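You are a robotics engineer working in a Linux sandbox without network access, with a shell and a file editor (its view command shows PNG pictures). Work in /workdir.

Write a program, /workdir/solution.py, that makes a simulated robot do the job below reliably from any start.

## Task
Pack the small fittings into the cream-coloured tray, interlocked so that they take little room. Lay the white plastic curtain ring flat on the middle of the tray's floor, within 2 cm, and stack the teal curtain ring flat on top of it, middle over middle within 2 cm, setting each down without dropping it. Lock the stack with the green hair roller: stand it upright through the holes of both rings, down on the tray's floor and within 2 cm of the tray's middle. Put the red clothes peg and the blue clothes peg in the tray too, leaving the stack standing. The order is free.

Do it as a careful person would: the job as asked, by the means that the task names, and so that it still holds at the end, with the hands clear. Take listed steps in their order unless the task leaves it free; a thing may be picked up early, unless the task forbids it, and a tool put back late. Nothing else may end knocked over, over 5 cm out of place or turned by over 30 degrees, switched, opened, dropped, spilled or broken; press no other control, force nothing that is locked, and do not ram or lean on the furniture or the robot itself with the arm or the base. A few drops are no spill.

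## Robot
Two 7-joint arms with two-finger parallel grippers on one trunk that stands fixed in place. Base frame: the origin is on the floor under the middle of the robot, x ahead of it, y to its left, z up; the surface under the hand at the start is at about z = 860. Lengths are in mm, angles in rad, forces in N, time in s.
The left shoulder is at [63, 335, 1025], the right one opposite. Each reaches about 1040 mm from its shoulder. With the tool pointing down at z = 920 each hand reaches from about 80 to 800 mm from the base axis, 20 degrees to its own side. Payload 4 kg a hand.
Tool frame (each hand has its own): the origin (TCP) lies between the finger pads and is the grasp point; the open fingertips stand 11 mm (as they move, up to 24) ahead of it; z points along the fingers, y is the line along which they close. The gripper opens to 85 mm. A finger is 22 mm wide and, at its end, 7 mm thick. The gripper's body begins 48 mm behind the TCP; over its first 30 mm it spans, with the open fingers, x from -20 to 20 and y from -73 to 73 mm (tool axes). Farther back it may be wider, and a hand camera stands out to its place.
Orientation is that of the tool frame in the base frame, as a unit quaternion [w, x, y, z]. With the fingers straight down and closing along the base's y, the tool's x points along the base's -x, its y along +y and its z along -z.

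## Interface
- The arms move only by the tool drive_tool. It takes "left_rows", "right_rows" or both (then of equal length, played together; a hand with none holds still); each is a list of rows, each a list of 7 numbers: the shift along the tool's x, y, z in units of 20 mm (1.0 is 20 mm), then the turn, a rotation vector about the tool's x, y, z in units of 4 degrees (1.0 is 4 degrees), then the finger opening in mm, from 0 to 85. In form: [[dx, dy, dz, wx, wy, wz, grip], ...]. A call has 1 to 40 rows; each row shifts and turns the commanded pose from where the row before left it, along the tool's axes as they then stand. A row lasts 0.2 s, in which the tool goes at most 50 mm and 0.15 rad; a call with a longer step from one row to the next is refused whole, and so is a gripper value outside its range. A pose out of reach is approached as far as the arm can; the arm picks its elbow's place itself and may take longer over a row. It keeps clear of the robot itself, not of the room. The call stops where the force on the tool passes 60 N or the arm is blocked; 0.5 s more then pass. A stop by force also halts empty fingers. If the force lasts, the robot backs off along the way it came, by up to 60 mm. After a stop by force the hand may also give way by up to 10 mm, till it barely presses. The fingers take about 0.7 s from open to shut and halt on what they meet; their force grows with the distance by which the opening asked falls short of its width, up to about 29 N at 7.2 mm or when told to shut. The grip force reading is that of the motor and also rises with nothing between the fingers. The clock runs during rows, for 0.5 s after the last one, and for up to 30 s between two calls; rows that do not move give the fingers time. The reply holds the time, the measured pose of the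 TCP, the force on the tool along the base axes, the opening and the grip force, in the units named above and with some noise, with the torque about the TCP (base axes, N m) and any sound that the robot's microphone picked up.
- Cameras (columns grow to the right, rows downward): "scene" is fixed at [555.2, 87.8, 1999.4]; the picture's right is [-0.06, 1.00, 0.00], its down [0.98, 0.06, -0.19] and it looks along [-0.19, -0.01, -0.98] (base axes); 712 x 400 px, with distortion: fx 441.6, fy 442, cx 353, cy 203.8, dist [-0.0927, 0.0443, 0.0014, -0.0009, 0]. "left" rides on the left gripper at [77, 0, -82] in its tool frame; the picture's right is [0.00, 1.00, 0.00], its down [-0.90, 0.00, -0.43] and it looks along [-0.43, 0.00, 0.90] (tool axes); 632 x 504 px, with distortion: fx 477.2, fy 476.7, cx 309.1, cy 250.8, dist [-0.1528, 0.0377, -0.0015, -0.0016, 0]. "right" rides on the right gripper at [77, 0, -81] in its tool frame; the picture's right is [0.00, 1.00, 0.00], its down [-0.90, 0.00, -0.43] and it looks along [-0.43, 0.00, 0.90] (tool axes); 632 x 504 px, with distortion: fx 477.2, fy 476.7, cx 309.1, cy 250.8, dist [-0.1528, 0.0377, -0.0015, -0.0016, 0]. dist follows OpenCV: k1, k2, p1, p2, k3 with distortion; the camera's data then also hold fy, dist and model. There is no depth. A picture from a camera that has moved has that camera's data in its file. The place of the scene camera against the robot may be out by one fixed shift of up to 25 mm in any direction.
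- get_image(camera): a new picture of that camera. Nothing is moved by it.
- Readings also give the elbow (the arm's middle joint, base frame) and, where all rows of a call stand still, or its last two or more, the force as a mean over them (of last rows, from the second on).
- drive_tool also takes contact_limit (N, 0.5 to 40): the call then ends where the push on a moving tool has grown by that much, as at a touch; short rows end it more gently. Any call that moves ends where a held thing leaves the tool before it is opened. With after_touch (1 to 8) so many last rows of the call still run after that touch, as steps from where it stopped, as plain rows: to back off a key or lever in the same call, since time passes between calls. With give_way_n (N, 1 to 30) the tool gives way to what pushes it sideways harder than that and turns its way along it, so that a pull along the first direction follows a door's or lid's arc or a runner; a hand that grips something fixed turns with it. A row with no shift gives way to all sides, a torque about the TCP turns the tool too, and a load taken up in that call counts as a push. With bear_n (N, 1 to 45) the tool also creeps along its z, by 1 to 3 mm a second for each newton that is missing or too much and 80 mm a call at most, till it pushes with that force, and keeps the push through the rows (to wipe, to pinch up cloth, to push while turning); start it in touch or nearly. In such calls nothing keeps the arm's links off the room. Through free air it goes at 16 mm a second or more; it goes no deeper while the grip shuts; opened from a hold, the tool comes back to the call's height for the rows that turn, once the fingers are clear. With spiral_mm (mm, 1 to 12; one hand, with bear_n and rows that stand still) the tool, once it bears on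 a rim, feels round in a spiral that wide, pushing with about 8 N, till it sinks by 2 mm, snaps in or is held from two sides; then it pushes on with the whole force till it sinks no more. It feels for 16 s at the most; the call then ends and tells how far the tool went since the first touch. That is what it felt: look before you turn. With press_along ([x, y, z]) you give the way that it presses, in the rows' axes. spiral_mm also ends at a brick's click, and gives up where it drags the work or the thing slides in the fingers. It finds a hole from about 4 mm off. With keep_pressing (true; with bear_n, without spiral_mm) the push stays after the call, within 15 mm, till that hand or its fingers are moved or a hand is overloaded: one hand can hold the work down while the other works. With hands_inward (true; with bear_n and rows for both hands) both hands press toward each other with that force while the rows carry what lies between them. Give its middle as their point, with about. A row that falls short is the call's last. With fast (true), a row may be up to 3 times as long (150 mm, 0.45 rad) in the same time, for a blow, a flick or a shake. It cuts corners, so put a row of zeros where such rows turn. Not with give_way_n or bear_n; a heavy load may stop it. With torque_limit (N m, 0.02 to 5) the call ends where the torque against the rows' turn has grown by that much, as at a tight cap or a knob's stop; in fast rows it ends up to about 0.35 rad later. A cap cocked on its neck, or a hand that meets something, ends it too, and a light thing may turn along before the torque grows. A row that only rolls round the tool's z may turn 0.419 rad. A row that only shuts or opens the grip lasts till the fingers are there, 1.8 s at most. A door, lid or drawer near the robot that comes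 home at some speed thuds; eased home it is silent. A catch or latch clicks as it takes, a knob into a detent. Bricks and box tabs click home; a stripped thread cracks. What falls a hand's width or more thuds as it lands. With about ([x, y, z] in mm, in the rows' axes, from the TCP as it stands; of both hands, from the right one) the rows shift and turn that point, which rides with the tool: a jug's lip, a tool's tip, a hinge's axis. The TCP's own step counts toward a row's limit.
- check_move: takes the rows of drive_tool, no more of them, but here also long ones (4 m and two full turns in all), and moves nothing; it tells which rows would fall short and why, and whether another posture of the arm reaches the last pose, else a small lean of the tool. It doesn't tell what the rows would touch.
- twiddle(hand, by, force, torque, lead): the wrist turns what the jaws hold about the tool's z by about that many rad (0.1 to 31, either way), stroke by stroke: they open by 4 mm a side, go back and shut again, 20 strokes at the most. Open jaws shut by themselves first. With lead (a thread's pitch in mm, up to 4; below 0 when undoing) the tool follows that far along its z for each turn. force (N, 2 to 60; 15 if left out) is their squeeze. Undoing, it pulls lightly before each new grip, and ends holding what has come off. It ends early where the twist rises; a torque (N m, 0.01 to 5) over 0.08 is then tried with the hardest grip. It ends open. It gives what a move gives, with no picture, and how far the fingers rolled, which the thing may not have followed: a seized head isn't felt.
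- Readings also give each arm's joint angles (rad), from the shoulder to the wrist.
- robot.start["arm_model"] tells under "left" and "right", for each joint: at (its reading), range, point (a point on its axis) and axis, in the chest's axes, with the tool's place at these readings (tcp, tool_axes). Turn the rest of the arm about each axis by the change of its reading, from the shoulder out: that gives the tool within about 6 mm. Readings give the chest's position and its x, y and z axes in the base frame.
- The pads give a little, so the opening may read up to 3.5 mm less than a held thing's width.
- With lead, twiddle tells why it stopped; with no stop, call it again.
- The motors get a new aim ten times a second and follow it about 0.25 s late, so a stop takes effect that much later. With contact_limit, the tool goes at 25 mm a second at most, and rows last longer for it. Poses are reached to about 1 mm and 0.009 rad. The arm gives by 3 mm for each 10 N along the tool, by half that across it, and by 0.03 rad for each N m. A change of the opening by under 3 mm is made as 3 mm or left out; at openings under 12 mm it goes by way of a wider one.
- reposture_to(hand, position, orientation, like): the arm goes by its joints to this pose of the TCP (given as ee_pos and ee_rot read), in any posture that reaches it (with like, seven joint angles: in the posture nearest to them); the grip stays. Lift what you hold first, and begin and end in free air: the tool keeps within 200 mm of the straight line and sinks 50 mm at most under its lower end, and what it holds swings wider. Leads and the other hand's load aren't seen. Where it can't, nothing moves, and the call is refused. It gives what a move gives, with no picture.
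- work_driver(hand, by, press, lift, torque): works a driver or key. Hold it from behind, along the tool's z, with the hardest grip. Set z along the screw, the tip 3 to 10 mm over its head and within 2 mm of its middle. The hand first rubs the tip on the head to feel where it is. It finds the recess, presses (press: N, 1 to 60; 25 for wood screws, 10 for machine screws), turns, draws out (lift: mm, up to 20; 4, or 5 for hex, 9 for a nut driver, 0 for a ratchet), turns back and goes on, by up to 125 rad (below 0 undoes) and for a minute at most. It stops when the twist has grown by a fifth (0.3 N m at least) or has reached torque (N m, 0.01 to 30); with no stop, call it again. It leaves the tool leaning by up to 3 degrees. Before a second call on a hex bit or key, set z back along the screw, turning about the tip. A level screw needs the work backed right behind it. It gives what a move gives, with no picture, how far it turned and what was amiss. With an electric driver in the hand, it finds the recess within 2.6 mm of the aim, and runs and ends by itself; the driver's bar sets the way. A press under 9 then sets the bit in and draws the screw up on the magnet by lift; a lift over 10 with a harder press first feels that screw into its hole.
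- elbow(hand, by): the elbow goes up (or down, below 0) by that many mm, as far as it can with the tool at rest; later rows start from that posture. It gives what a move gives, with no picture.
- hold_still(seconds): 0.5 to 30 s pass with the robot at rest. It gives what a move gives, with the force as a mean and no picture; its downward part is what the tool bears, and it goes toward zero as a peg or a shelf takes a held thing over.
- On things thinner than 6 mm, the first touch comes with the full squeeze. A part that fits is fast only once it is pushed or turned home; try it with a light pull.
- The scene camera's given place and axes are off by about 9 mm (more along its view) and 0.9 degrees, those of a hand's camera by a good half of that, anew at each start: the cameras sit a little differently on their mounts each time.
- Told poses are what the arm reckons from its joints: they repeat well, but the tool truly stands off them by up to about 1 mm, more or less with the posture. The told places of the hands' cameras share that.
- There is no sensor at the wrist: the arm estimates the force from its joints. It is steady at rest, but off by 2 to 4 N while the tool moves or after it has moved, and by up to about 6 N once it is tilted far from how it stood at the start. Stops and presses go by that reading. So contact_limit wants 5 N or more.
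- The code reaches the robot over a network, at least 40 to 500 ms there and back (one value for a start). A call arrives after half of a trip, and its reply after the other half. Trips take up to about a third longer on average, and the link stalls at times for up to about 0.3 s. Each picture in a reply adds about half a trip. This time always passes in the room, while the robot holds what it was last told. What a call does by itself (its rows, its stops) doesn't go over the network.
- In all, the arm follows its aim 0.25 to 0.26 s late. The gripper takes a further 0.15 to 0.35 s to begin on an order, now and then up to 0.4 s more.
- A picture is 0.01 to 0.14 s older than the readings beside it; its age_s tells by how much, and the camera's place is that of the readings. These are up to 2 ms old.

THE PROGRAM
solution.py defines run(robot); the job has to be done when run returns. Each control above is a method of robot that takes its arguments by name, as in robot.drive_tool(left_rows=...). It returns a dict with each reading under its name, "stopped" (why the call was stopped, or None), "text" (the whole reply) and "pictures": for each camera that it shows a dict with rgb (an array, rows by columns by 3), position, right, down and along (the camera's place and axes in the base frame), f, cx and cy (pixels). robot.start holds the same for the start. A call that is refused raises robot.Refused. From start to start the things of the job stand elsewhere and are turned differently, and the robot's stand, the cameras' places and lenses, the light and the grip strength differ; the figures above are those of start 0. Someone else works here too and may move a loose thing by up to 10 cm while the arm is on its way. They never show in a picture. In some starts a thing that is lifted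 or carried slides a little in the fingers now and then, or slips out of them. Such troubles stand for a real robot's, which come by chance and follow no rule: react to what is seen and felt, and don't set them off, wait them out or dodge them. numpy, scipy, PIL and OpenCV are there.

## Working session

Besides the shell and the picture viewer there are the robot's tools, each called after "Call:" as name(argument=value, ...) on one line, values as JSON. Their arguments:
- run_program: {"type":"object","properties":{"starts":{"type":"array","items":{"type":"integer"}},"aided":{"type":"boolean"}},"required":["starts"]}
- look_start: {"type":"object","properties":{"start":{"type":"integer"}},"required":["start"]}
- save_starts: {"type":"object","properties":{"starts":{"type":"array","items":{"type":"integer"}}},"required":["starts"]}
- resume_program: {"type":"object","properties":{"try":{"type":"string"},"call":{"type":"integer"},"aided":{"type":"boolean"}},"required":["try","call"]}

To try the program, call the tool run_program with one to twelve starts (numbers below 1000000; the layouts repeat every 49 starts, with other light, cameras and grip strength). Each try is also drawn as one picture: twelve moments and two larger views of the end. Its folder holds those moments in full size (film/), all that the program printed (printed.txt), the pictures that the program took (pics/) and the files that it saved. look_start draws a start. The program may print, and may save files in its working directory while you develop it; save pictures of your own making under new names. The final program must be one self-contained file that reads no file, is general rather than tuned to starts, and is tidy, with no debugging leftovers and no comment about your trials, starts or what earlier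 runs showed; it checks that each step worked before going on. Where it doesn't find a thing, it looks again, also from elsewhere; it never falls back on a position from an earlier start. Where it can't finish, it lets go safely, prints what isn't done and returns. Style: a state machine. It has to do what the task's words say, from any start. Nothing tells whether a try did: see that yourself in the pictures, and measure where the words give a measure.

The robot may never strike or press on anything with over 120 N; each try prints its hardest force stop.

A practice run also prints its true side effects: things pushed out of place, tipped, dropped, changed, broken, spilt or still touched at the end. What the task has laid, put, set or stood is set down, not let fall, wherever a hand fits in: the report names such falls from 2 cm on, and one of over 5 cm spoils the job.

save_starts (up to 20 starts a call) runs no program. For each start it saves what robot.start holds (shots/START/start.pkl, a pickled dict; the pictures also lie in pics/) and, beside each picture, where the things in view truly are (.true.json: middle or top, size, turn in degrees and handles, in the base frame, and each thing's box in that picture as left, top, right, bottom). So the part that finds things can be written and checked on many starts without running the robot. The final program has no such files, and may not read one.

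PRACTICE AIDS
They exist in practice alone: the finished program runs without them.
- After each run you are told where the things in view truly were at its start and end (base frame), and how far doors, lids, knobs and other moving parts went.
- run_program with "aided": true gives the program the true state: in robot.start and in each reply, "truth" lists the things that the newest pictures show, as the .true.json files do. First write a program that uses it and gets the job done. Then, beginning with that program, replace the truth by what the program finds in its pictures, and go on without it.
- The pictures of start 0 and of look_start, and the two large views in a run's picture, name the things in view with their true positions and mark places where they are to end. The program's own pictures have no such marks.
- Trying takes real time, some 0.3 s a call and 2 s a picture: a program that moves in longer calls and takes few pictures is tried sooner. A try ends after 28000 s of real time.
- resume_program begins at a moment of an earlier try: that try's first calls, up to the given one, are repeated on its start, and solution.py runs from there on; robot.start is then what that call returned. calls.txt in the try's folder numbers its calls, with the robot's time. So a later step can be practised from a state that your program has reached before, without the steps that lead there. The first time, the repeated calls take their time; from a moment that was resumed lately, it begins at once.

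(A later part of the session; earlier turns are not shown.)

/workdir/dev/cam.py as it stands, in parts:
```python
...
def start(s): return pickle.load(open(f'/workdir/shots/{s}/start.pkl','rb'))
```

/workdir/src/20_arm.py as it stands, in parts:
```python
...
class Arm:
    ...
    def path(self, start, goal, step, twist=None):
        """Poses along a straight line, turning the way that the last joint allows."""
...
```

```bash
cd /workdir && ls -la . src dev runs && cat src/10_head.py src/20_arm.py
```

```text
.:
total 52
drwxr-xr-x  9 agent agent  4096 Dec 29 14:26 .
drwxr-xr-x 22 root  root   4096 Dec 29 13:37 ..
drwxr-xr-x  2 agent agent  4096 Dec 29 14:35 dev
drwxr-xr-x  2 agent agent  4096 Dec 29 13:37 pics
drwxr-xr-x 16 agent agent  4096 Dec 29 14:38 runs
drwxr-xr-x 32 agent agent  4096 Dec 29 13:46 shots
-rw-r--r--  1 agent agent 12160 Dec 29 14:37 solution.py
drwxr-xr-x  2 agent agent  4096 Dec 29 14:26 src
drwxr-xr-x  3 agent agent  4096 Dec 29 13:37 start0
drwxr-xr-x  2 agent agent  4096 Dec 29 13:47 view

dev:
total 40
drwxr-xr-x 2 agent agent 4096 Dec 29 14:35 .
drwxr-xr-x 9 agent agent 4096 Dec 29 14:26 ..
-rw-r--r-- 1 agent agent 1994 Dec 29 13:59 base.py
-rw-r--r-- 1 agent agent  955 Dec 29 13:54 cam.py
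-rw-r--r-- 1 agent agent 2346 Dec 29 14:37 collect.py
-rw-r--r-- 1 agent agent  744 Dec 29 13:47 crops.py
-rw-r--r-- 1 agent agent  787 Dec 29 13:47 mont.py
-rw-r--r-- 1 agent agent  952 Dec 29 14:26 rec.py
-rw-r--r-- 1 agent agent  782 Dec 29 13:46 summ.py
-rw-r--r-- 1 agent agent  740 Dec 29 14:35 t.py

runs:
total 64
drwxr-xr-x 16 agent agent 4096 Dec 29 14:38 .
drwxr-xr-x  9 agent agent 4096 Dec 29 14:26 ..
drwxr-xr-x  4 agent agent 4096 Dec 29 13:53 003_start0
drwxr-xr-x  4 agent agent 4096 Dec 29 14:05 004_start0
drwxr-xr-x  4 agent agent 4096 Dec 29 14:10 005_start0
drwxr-xr-x  4 agent agent 4096 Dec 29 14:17 006_start0
drwxr-xr-x  4 agent agent 4096 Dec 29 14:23 007_start0
drwxr-xr-x  4 agent agent 4096 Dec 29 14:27 008_start12
drwxr-xr-x  4 agent agent 4096 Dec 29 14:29 008_start6
drwxr-xr-x  4 agent agent 4096 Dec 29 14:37 009_start12
drwxr-xr-x  4 agent agent 4096 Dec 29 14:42 010_start12
drwxr-xr-x  4 agent agent 4096 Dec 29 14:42 010_start15
drwxr-xr-x  4 agent agent 4096 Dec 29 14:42 010_start18
drwxr-xr-x  4 agent agent 4096 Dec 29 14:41 010_start23
drwxr-xr-x  4 agent agent 4096 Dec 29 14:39 010_start25
drwxr-xr-x  4 agent agent 4096 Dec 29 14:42 010_start8

src:
total 20
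drwxr-xr-x 2 agent agent 4096 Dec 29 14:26 .
drwxr-xr-x 9 agent agent 4096 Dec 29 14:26 ..
-rw-r--r-- 1 agent agent 1524 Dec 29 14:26 10_head.py
-rw-r--r-- 1 agent agent 7338 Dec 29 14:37 20_arm.py
"""Pack two curtain rings, a hair roller and two clothes pegs into a tray.

The pegs go to the two ends of the tray first, then the rings are stacked in its
middle and the roller is stood through them.  Everything is found with the hand
cameras.  Lengths are in mm and angles in degrees, in the robot's base frame.
"""
from dataclasses import dataclass, replace
from enum import Enum, auto
from itertools import combinations, product

import cv2
import numpy as np
from scipy import ndimage
from scipy.optimize import least_squares, minimize
from scipy.spatial.transform import Rotation

TABLE = 860.0
UP = np.array([0.0, 0.0, 1.0])


class Trouble(Exception):
    """A step did not work out; the state machine looks again and starts it anew."""


def heading(angle):
    """Level unit vector(s) at this angle from the base's x."""
    angle = np.radians(angle)
    return np.stack([np.cos(angle), np.sin(angle), np.zeros_like(angle)], axis=-1)


def bearing(vector):
    return float(np.degrees(np.arctan2(vector[1], vector[0])))


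def wrap(angle, period=360.0):
    return (angle + period / 2) % period - period / 2


def gap(a, b):
    """Level distance between two points."""
    return float(np.hypot(a[0] - b[0], a[1] - b[1]))


def at_height(point, z):
    return np.array([point[0], point[1], z], float)


def unit(vectors):
    return vectors / np.linalg.norm(vectors, axis=-1, keepdims=True)


def turn(yaw, pitch=0.0, roll=0.0):
    return Rotation.from_euler("ZYX", [yaw, pitch, roll], degrees=True).as_matrix()


# ---------------------------------------------------------------- moving the arms

TOOL_DOWN = np.diag([-1.0, 1.0, -1.0])
UPPER_ARM, FOREARM, WRIST_TO_TCP = 421.0, 314.0, 310.0
TWIST_MARGIN = 25.0
TOUCH = 6.0


@dataclass(frozen=True)
class Pose:
    """A tool pose: at zero angles it points down with its camera looking along x."""
    at: np.ndarray
    yaw: float
    pitch: float = 0.0
    roll: float = 0.0

    @property
    def axes(self):
        return turn(self.yaw, self.pitch, self.roll) @ TOOL_DOWN

    @staticmethod
    def of(at, axes):
        angles = Rotation.from_matrix(axes @ TOOL_DOWN).as_euler("ZYX", degrees=True)
        return Pose(np.array(at, float), *map(float, angles))

    def shifted(self, by):
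        return replace(self, at=self.at + by)

    def raised_to(self, z):
        return replace(self, at=at_height(self.at, z))


def tip_lead(opening):
    """How far the fingertips, which swing on a linkage, stand ahead of the TCP."""
    link = 57.15
    return 24.3 - link + np.sqrt(link ** 2 - (opening / 2 - 5.1) ** 2)


class Arm:
    """One arm with its gripper; keeps track of the pose that it was last told."""

    def __init__(self, robot, side):
        self.robot, self.side = robot, side
        self.reading = robot.start
        model = robot.start["arm_model"][side]
        self.shoulder = np.add(robot.start["chest position"], model["point"][1])
        self.twist_sign = -np.sign(np.dot(model["axis"][6], model["tool_axes"][2]))
        self.swing_sign = np.sign(model["axis"][0][2])
        self.aim = self.pose
        self.grip = 85.0

    @property
    def pose(self):
        w, x, y, z = self.reading[self.side + "_ee_rot"]
        return Pose.of(self.reading[self.side + "_ee_pos"], Rotation.from_quat([x, y, z, w]).as_matrix())

    @property
    def width(self):
        return self.reading[self.side + "_width"]

    @property
    def joints(self):
        return np.array(self.reading[self.side + "_joint angles"])

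    def twist(self, pose):
        """The hand's yaw against the arm's direction; the last joint ends at 0 and 360."""
        return (pose.yaw - bearing(pose.at - self.shoulder)) % 360

    def reaches(self, pose):
        """Whether the arm takes this pose elbow up, with its joints off their ends."""
        x, _, z = pose.axes.T
        line = pose.at - WRIST_TO_TCP * z - self.shoulder
        length = np.linalg.norm(line)
        if not 290 < length < UPPER_ARM + FOREARM - 15:
            return False
        along = (UPPER_ARM ** 2 - FOREARM ** 2 + length ** 2) / (2 * length)
        across = unit(np.cross(np.cross(line, UP), line))
        forearm = unit(line * (1 - along / length) - across * np.sqrt(UPPER_ARM ** 2 - along ** 2))
        end_stop = unit(z * (forearm @ z) - forearm)
        return (0.3 < np.arccos(forearm @ z) < 1.95
                and x @ end_stop < np.cos(np.radians(TWIST_MARGIN))
                and TWIST_MARGIN <= self.twist(pose) <= 360 - TWIST_MARGIN)

    def path(self, start, goal, step, twist=None):
        """Poses along a straight line, turning the way that the last joint allows."""
        first = self.twist(start) if twist is None else twist
        last = self.twist(goal)
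        if abs(wrap(goal.yaw - start.yaw)) < 1 and gap(start.at, goal.at) < 1:
            last = first + wrap(last - first)
        swing = wrap(bearing(goal.at - self.shoulder) - bearing(start.at - self.shoulder))
        angle = np.linalg.norm([abs(last - first + swing) + abs(swing) / 2,
                                goal.pitch - start.pitch, goal.roll - start.roll])
        count = int(max(1, np.ceil(np.linalg.norm(goal.at - start.at) / step), np.ceil(angle / 7.5)))
        poses = []
        for s in np.arange(1, count + 1) / count:
            at = start.at + s * (goal.at - start.at)
            poses.append(Pose(at, bearing(at - self.shoulder) + first + s * (last - first),
                              start.pitch + s * (goal.pitch - start.pitch),
                              start.roll + s * (goal.roll - start.roll)))
        return poses

    def go(self, *goals, step=40.0, grip=None, touch=None):
        """Move through the goals.  With touch (N), return whether a touch ended the move."""
        if grip is not None:
            self.grip = float(grip)
        joint = 180 + self.twist_sign * np.degrees(self.joints[6])
        poses = self.path(self.aim, goals[0], step, joint + wrap(self.twist(self.aim) - joint))
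        for start, goal in zip(goals, goals[1:]):
            poses += self.path(start, goal, step)
        for first in range(0, len(poses), 40):
            if self.follow(poses[first:first + 40], touch):
                return True
        return False

    def follow(self, poses, touch):
        start, rows = self.aim, []
        for before, after in zip([start] + poses, poses):
            shift = before.axes.T @ (after.at - before.at) / 20
            spin = Rotation.from_matrix(before.axes.T @ after.axes).as_rotvec(degrees=True) / 4
            rows.append([*shift.tolist(), *spin.tolist(), self.grip])
        self.drive(rows, **({"contact_limit": touch} if touch else {}))
        here, goal, stopped = self.pose, poses[-1], self.reading["stopped"]
        if stopped and touch and "as much as was asked" in stopped:
            line = unit(goal.at - start.at)
            self.aim = replace(goal, at=start.at + line * ((here.at - start.at) @ line))
            return True
        slant = Rotation.from_matrix(here.axes @ goal.axes.T).as_rotvec(degrees=True)
        if stopped or np.linalg.norm(here.at - goal.at) > 5 or np.linalg.norm(slant) > 3:
            self.aim = here
            raise Trouble(stopped or f"the {self.side} arm fell short of its aim")
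        # Over long moves the readings correct what drift there is in the told pose.
        trust = 0.3 if np.linalg.norm(goal.at - start.at) > 25 and not touch else 0.0
        self.aim = Pose.of(goal.at + trust * (here.at - goal.at),
                           Rotation.from_rotvec(trust * slant, degrees=True).as_matrix() @ goal.axes)
        return False

    def drive(self, rows, **options):
        try:
            self.reading = self.robot.drive_tool(**{self.side + "_rows": rows}, **options)
        except self.robot.Refused as refusal:
            raise Trouble(f"a move was refused: {refusal}") from refusal

    def straighten(self):
        """Undo the elbow's sideways drift, which would bring it near the wall.  Needs free air."""
        try:
            if abs(self.joints[2]) > 0.7:
                self.reading = self.robot.elbow(hand=self.side, by=80)
            if abs(self.joints[2]) > 0.3:
                like = self.joints
                like[0] = self.swing_sign * np.radians(bearing(self.aim.at - self.shoulder))
                like[[2, 4]] = 0.0
                like[6] = self.twist_sign * np.radians(self.twist(self.aim) - 180)
                self.reading = self.robot.reposture_to(
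                    hand=self.side, position=self.aim.at.tolist(), like=like.tolist(),
                    orientation=Rotation.from_matrix(self.aim.axes).as_quat()[[3, 0, 1, 2]].tolist())
        except self.robot.Refused:
            return

        self.grip = float(opening)
        self.drive([[0.0] * 6 + [self.grip]] * 2)
        return self.width
```

```bash
cd /workdir && cat dev/rec.py dev/collect.py dev/cam.py dev/mont.py
```

```text
import pickle as _pickle
_run = run
class _Recorder:
    def __init__(self, robot):
        self._r = robot; self.start = robot.start; self.Refused = robot.Refused; self.log = []
    def __getattr__(self, name):
        def call(**kw):
            reply = getattr(self._r, name)(**kw)
            slim = {k: v for k, v in reply.items() if k not in ("pictures", "text")}
            if name != "get_image": slim.pop("truth", None); slim["tail"] = reply["text"][-260:]
            slim["pictures"] = {c: {k: (v if k != "rgb" else cv2.imencode(".png", v)[1]) for k, v in p.items()} for c, p in reply.get("pictures", {}).items()}
            self.log.append((name, kw, slim, globals().get("TAG")))
            return reply
        return call
def run(robot):
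    rec = _Recorder(robot)
    try: _run(rec)
    finally:
        start = {k: v for k, v in robot.start.items() if k != "pictures"}
        _pickle.dump((start, rec.log), open("log.pkl", "wb"))


def run(robot):
    global TAG
    arms = {s: Arm(robot, s) for s in ("left", "right")}
    sign = {"left": 1, "right": -1}
    truth = {}
    def snap(a, tag):
        global TAG
        TAG = tag
        for t in robot.get_image(camera=a.side)["truth"]:
            if "centre" in t and t["name"] in ("curtain ring", "hair roller", "clothes peg", "sorting tray"):
                truth[(t["name"], tuple(t["centre"]))] = t
    def park(a):
        a.go(Pose(np.array([300., 400 * sign[a.side], 1140]), 90 * sign[a.side])); a.straighten()
    for a in arms.values():
        at = np.array([340., 330 * sign[a.side], 1140])
        a.go(Pose(a.aim.at + [0, 0, max(0, 1130 - a.aim.at[2])], a.aim.yaw), grip=14) if a.aim.at[2] > 1130 else None
        if abs(a.joints[2]) > 0.7: a.reading = robot.elbow(hand=a.side, by=80)
        a.go(Pose(at, 45 * (1 if a.twist_sign * a.joints[6] < 0 else -1)), grip=14); a.straighten()
        park(a)
    for a in arms.values():
        s = sign[a.side]
        for x, y, yaw in ((400, 380, 90), (480, 300, 180), (430, 120, 90), (480, 230, 15)):
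            a.go(Pose(np.array([x, y * s, 1140.]), yaw * s)); a.straighten(); snap(a, "survey")
        park(a)
    for (name, c), t in list(truth.items()):
        c = np.array(c)
        a = arms["left" if c[1] > -70 else "right"]; s = sign[a.side]
        b = bearing(c - a.shoulder)
        for tw, back in product((45, 90), (40, 80, 120)):
            yaw = b + s * tw
            p = Pose(at_height(c, 1125) - back * heading(yaw), yaw)
            if a.reaches(p) and p.at[1] > -450: break
        else:
            p = Pose(at_height(np.array([min(c[0], 520), max(c[1], -430)]), 1125), yaw)
        try:
            for d in (np.zeros(3), 40 * heading(yaw + 90 * -s), -40 * heading(yaw)):
                a.go(p.shifted(d)); a.straighten(); snap(a, ("look", name, tuple(c)))
            if name == "sorting tray" or c[1] < -500 or c[0] > 640: park(a); continue
            top = c[2] + (31 if name == "hair roller" else 6)
            q = Pose(at_height(c, 975), yaw)
            a.go(q); snap(a, ("near", name, tuple(c)))
            a.go(Pose(at_height(c, max(top + 40, 960)), b + s * 100), grip=60); snap(a, ("close", name, tuple(c)))
            a.go(a.aim.raised_to(1000), p, grip=14)
        except Trouble as e: print("trouble", e)
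        park(a)
import numpy as np,cv2,json,pickle
def proj(p,X):
    X=np.asarray(X,float); R=np.array([p['right'],p['down'],p['along']]); c=(X-np.array(p['position']))@R.T
    x=c[...,0]/c[...,2];y=c[...,1]/c[...,2];k1,k2,p1,p2,k3=p['dist'];r=x*x+y*y
    g=1+k1*r+k2*r*r+k3*r**3
    return np.stack([p['f']*(x*g+2*p1*x*y+p2*(r+2*x*x))+p['cx'],p['fy']*(y*g+p1*(r+2*y*y)+2*p2*x*y)+p['cy']],-1)
def rect(p,z=860,x=(100,900),y=(-800,700),s=2.5):
    X,Y=np.meshgrid(np.arange(x[1],x[0],-s),np.arange(y[1],y[0],-s),indexing='ij')
    uv=proj(p,np.stack([X,Y,X*0+z],-1)).astype('f4')
    return cv2.remap(p['rgb'],uv[...,0],uv[...,1],cv2.INTER_LINEAR)
def truth(s):
    T={}
    for c in ['scene','left','right']:
        for t in json.load(open(f'/workdir/shots/{s}/pics/000_{c}.true.json'))['things']:
            if 'centre' in t: T[(t['name'],tuple(t['centre']))]=t
    return list(T.values())
def start(s): return pickle.load(open(f'/workdir/shots/{s}/start.pkl','rb'))
import sys,cv2,numpy as np
def mont(files,out,cols=2,scale=1.0,labels=None):
    ims=[cv2.imread(f) if isinstance(f,str) else f for f in files]
    ims=[cv2.resize(i,None,fx=scale,fy=scale,interpolation=cv2.INTER_AREA if scale<1 else cv2.INTER_CUBIC) for i in ims]
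    h=max(i.shape[0] for i in ims); w=max(i.shape[1] for i in ims)
    rows=(len(ims)+cols-1)//cols
    M=np.zeros((rows*h,cols*w,3),np.uint8)
    for k,i in enumerate(ims):
        r,c=divmod(k,cols); M[r*h:r*h+i.shape[0],c*w:c*w+i.shape[1]]=i
        if labels: cv2.putText(M,str(labels[k]),(c*w+4,r*h+16),cv2.FONT_HERSHEY_SIMPLEX,0.5,(0,255,255),1,cv2.LINE_AA)
    cv2.imwrite(out,M)
if __name__=='__main__':
    mont(sys.argv[4:],sys.argv[1],int(sys.argv[2]),float(sys.argv[3]),labels=[f[-24:] for f in sys.argv[4:]])
```

```bash
cd /workdir && cat > dev/lg.py <<'E'
import pickle,sys,numpy as np
from scipy.spatial.transform import Rotation as R
def yaw(q):
    w,x,y,z=q; return R.from_matrix(R.from_quat([x,y,z,w]).as_matrix()@np.diag([-1,1,-1.])).as_euler('ZYX',degrees=True).round(1)
if __name__=='__main__':
    st,log=pickle.load(open(f'/workdir/runs/{sys.argv[1]}/log.pkl','rb'))
    a,b=int(sys.argv[2]),int(sys.argv[3])
    for s in ('left','right'): print('start',s,st[s+'_ee_pos'],yaw(st[s+'_ee_rot']),st[s+'_joint angles'],st[s+'_elbow'])
    for i,(n,kw,r,tag) in list(enumerate(log))[a:b]:
        if n=='get_image': print(i,n,kw,tag); continue
        s=kw.get('hand') or ('left' if 'left_rows' in kw else 'right')
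        print(i,n,s,len(kw.get(s+'_rows',[])),round(r['t'],1),np.round(r[s+'_ee_pos'],1),yaw(r[s+'_ee_rot']),np.round(r[s+'_joint angles'],2),np.round(r[s+'_elbow']),r[s+'_width'],np.round(r[s+'_contact_force'],1),r['stopped'] or '')
E
python3 dev/lg.py 010_start25 0 20; cat runs/010_start25/printed.txt | tail -8; grep -n trouble runs/010_start*/printed.txt
```

```text
start left [440.6, 131.1, 1095.9] [0. 0. 0.] [0.079, 0.333, -0.585, 1.353, 0.182, 1.51, 2.494] [194.1, 325.9, 1424.0]
start right [363.5, -282.2, 1169.6] [-0.1  0.   0. ] [2.145, -0.62, 1.07, 1.501, 0.571, 1.911, 2.187] [197.1, -527.0, 1371.0]
0 drive_tool left 8 2.4 [ 339.5  330.3 1140.7] [45.1  0.  -0.1] [-0.34 -0.08 -0.29  1.63 -0.02  1.59  2.4 ] [  25.  324. 1444.] 14.4 [1.1 1.9 1.8] 
1 drive_tool left 8 4.9 [ 300.4  400.5 1140. ] [90.1  0.  -0.2] [-0.49 -0.15 -0.16  1.69 -0.02  1.6   1.9 ] [1.000e+00 3.040e+02 1.441e+03] 14.4 [ 2.1  1.7 -0.1] 
2 drive_tool right 1 7.0 [ 363.5 -282.2 1169.6] [-0.1  0.   0. ] [ 2.14 -0.62  1.07  1.5   0.57  1.91  2.19] [ 197. -527. 1371.] 13.9 [0.2 0.2 0. ] 
3 elbow right 0 9.3 [ 364.8 -281.2 1166.6] [1.  1.1 1.7] [ 2.09 -0.58  1.13  1.5   0.51  1.86  2.29] [ 180. -521. 1380.] 13.9 [ 1.1 -1.   0.4] stopped (right hand): the arm was blocked (forearm on something outside); the commanded pose is now the measured one
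4 drive_tool right 7 11.6 [ 360.6 -286.9 1158. ] [-7.5  2.4  2.1] [ 2.08 -0.61  1.11  1.53  0.51  1.85  2.13] [ 182. -533. 1373.] 13.9 [ 0.9 -1.2 -1. ] stopped in row 3 (right hand): the arm was blocked (forearm on something outside); the commanded pose is now the measured one
    a.go(Pose(at, 45 * (1 if a.twist_sign * a.joints[6] < 0 else -1)), grip=14); a.straighten()
    ~~~~^^^^^^^^^^^^^^^^^^^^^^^^^^^^^^^^^^^^^^^^^^^^^^^^^^^^^^^^^^^^^^^^^^^^^^^
  File "solution.py", line 166, in go
    if self.follow(poses[first:first + 40], touch):
       ~~~~~~~~~~~^^^^^^^^^^^^^^^^^^^^^^^^^^^^^^^^
  File "solution.py", line 185, in follow
    raise Trouble(stopped or f"the {self.side} arm fell short of its aim")
<run_path>.Trouble: stopped in row 3 (right hand): the arm was blocked (forearm on something outside); the commanded pose is now the measured one
runs/010_start12/printed.txt:1:trouble a move was refused: row 1 steps farther than a row can; nothing moved
runs/010_start23/printed.txt:1:trouble a move was refused: row 1 steps farther than a row can; nothing moved
```

```bash
cd /workdir && python3 - <<'E'
import sys; sys.path.insert(0,'dev')
from cam import *
from lg import yaw
for s in range(30):
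    st=start(s)
    print(s,*[(np.round(st[a+'_ee_pos']).astype(int).tolist(),np.round(st[a+'_joint angles'],2)[[0,2,4,6]].tolist(),int(st[a+'_elbow'][1])) for a in ('left','right')], np.round(st['chest position']))
print(st['arm_model']['right'])
E
```

```text
0 ([348, 144, 1188], [0.51, -0.07, 0.01, 2.56], 319) ([355, -124, 1158], [0.55, -0.06, 0.01, 2.53], -310) [   0.    0. 1025.]
1 ([457, -51, 1143], [0.75, -0.04, 0.03, 2.37], 165) ([333, -429, 1196], [-0.46, -0.1, -0.0, -2.78], -327) [   0.    0. 1025.]
2 ([370, 67, 1163], [0.71, 0.02, -0.0, 2.44], 271) ([413, -203, 1162], [-0.24, -0.75, 0.14, 2.65], -356) [  -0.    0. 1025.]
3 ([460, -2, 1158], [0.57, -0.29, 0.16, 2.36], 216) ([400, -428, 1142], [0.89, 1.61, -0.32, -2.45], -233) [  -0.   -0. 1025.]
4 ([349, 142, 1184], [0.6, 0.03, -0.0, 2.57], 314) ([439, -138, 1134], [0.09, -0.56, 0.17, 2.52], -324) [  -0.   -0. 1025.]
5 ([460, -10, 1184], [0.66, -0.12, 0.07, 2.41], 190) ([370, -397, 1204], [1.17, 1.82, -0.25, -2.56], -235) [  -0.    0. 1025.]
6 ([376, -26, 1226], [0.94, 0.23, -0.12, 2.36], 178) ([346, -419, 1191], [-0.28, 0.03, 0.0, -2.84], -332) [   0.    0. 1025.]
7 ([438, 322, 1118], [1.04, 1.46, -0.35, -2.74], 206) ([456, -61, 1134], [0.5, -0.18, 0.07, 2.49], -255) [  -0.   -0. 1025.]
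8 ([352, 132, 1188], [0.52, -0.09, 0.01, 2.54], 314) ([400, -228, 1130], [-0.7, -1.39, 0.34, 2.48], -425) [  -0.   -0. 1025.]
9 ([541, 55, 1096], [0.4, -0.3, 0.18, 2.53], 240) ([321, -195, 1202], [0.71, 0.22, 0.01, 2.66], -343) [  -0.    0. 1025.]
10 ([449, 99, 1127], [0.3, -0.38, 0.13, 2.5], 293) ([399, -228, 1160], [-0.55, -1.06, 0.18, 2.65], -379) [   0.    0. 1025.]
11 ([459, -26, 1150], [0.62, -0.28, 0.16, 2.33], 195) ([343, -422, 1213], [-0.13, 0.18, 0.0, -2.83], -334) [  -0.    0. 1025.]
12 ([450, 92, 1096], [0.32, -0.36, 0.13, 2.49], 289) ([414, -201, 1129], [-0.49, -1.18, 0.3, 2.48], -399) [   0.   -0. 1025.]
13 ([376, 17, 1226], [0.86, 0.15, -0.06, 2.41], 217) ([363, -282, 1166], [1.91, 1.22, 0.37, 2.5], -472) [   0.    0. 1025.]
14 ([314, 207, 1215], [0.95, 0.46, 0.03, 2.65], 356) ([348, -142, 1159], [0.18, -0.45, 0.04, 2.52], -328) [   0.    0. 1025.]
15 ([435, 150, 1128], [-0.03, -0.69, 0.2, 2.51], 341) ([418, -194, 1096], [-0.5, -1.25, 0.37, 2.4], -412) [  -0.   -0. 1025.]
16 ([399, 368, 1168], [1.84, 1.4, 0.42, 2.78], 484) ([379, -475, 1152], [0.56, 1.15, -0.11, -2.56], -307) [  -0.    0. 1025.]
17 ([459, 30, 1187], [0.55, -0.22, 0.11, 2.44], 227) ([354, -413, 1183], [-0.24, 0.04, -0.0, -2.86], -334) [   0.   -0. 1025.]
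18 ([370, 73, 1152], [0.52, -0.23, 0.05, 2.4], 290) ([331, -319, 1204], [1.83, 0.99, 0.44, 2.41], -518) [   0.    0. 1025.]
19 ([345, 150, 1211], [0.54, -0.02, 0.0, 2.58], 318) ([420, -186, 1148], [-0.09, -0.61, 0.13, 2.64], -344) [   0.   -0. 1025.]
20 ([353, 295, 1188], [1.76, 1.17, 0.31, 2.6], 457) ([374, -43, 1135], [0.76, 0.04, -0.01, 2.41], -256) [  -0.    0. 1025.]
21 ([451, 92, 1096], [0.28, -0.41, 0.15, 2.47], 293) ([394, -237, 1128], [-0.78, -1.52, 0.38, 2.44], -444) [   0.   -0. 1025.]
22 ([380, 261, 1195], [0.17, -0.04, 0.0, 2.93], 332) ([446, -110, 1096], [0.22, -0.44, 0.15, 2.5], -305) [   0.    0. 1025.]
23 ([376, -11, 1226], [0.69, -0.32, 0.15, 2.23], 217) ([379, -499, 1128], [0.0, 0.57, -0.06, -2.58], -336) [   0.   -0. 1025.]
24 ([439, 138, 1131], [0.19, -0.4, 0.11, 2.57], 313) ([413, -201, 1158], [-0.24, -0.77, 0.15, 2.64], -357) [  -0.    0. 1025.]
25 ([441, 131, 1096], [0.08, -0.58, 0.18, 2.49], 325) ([364, -282, 1170], [2.14, 1.07, 0.57, 2.19], -527) [   0.    0. 1025.]
26 ([459, 30, 1168], [0.58, -0.12, 0.06, 2.46], 226) ([417, -441, 1155], [0.63, 1.25, -0.23, -2.56], -275) [  -0.   -0. 1025.]
27 ([376, -19, 1226], [0.86, 0.07, -0.04, 2.33], 192) ([387, -381, 1158], [1.87, 1.18, 0.58, 2.57], -550) [   0.    0. 1025.]
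28 ([359, 114, 1161], [0.59, -0.04, 0.0, 2.51], 303) ([388, -247, 1150], [-0.84, -1.57, 0.38, 2.46], -447) [   0.   -0. 1025.]
29 ([453, 75, 1096], [0.39, -0.29, 0.11, 2.47], 273) ([396, -234, 1131], [-0.73, -1.35, 0.29, 2.54], -415) [  -0.    0. 1025.]
{'at': [-0.73286, 0.29758, -1.35106, 1.47096, 0.2906, 1.60256, 2.54207], 'range': [[-3.05433, 3.05433], [-2.19911, 2.19911], [-3.05433, 3.05433], [0.03491, 2.53073], [-3.05433, 3.05433], [-2.04204, 2.04204], [-3.05433, 3.05433]], 'point': [[60.0, -330.0, -128.4], [56.4, -334.0, 0.0], [98.0, -380.0, 201.1], [140.3, -416.2, 404.1], [308.9, -293.7, 412.5], [396.2, -233.9, 415.9], [396.2, -233.8, 248.5]], 'axis': [[0.0, 0.0, 1.0], [0.6689, 0.7433, 0.0], [-0.2179, 0.1961, -0.9561], [-0.5478, 0.7862, 0.2861], [-0.8254, -0.5636, -0.0318], [-0.5639, 0.8259, -0.0004], [-0.0002, 0.0003, 1.0]], 'slides': [False, False, False, False, False, False, False], 'tcp': [396.2, -233.9, 106.4], 'tool_axes': [[-1.0, 0.0005, -0.0002], [0.0005, 1.0, -0.0003], [0.0002, -0.0003, -1.0]]}
```

```bash
cd /workdir && ls runs/010_start25 runs/010_start25/film; python3 dev/mont.py view/a.png 2 1 shots/25/pics/000_scene.png shots/27/pics/000_scene.png shots/18/pics/000_scene.png shots/13/pics/000_scene.png; cat shots/25/pics/000_scene.true.json | python3 -c "
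import json,sys
for t in json.load(sys.stdin)['things']: print(t['name'],t.get('centre',t.get('top')),t.get('size'))"
```

```text
runs/010_start25:
calls.txt
film
film.png
log.pkl
pics
printed.txt
solution.py

runs/010_start25/film:
00_0s.png
01_0s.png
02_0s.png
03_7s.png
04_7s.png
05_7s.png
06_7s.png
07_7s.png
08_7s.png
09_12s.png
10_12s.png
11_12s.png
curtain ring [704.0, -294.0, 866.0] [54.0, 47.0, 12.0]
sorting tray [373.0, 50.0, 864.0] [158.0, 188.0]
curtain ring [461.0, 325.0, 866.0] [54.0, 47.0, 12.0]
hair roller [516.0, 159.0, 891.0] [28.0, 24.0, 62.0]
clothes peg [361.0, -518.0, 866.0] [72.0, 8.0, 12.0]
sorting tray [373.0, 50.0, 882.0] [170.0, 200.0, 45.0]
clothes peg [544.0, -337.0, 866.0] [72.0, 8.0, 12.0]
wax tin [670.0, 250.0, 895.0] [86.0, 86.0, 70.0]
peg jaw [542.0, -345.0, 866.0] None
nail polish bottle [660.0, 350.0, 896.0] [29.0, 29.0, 72.0]
rechargeable battery [700.0, -66.0, 885.0] [14.0, 14.0, 50.0]
peg jaw [355.0, -524.0, 866.0] None
rechargeable battery [680.0, -98.0, 885.0] [14.0, 14.0, 50.0]
bath sponge [630.0, -250.0, 876.0] None
wax warmer dial [773.0, 240.0, 903.0] None
rechargeable battery [700.0, -130.0, 885.0] [14.0, 14.0, 50.0]
```

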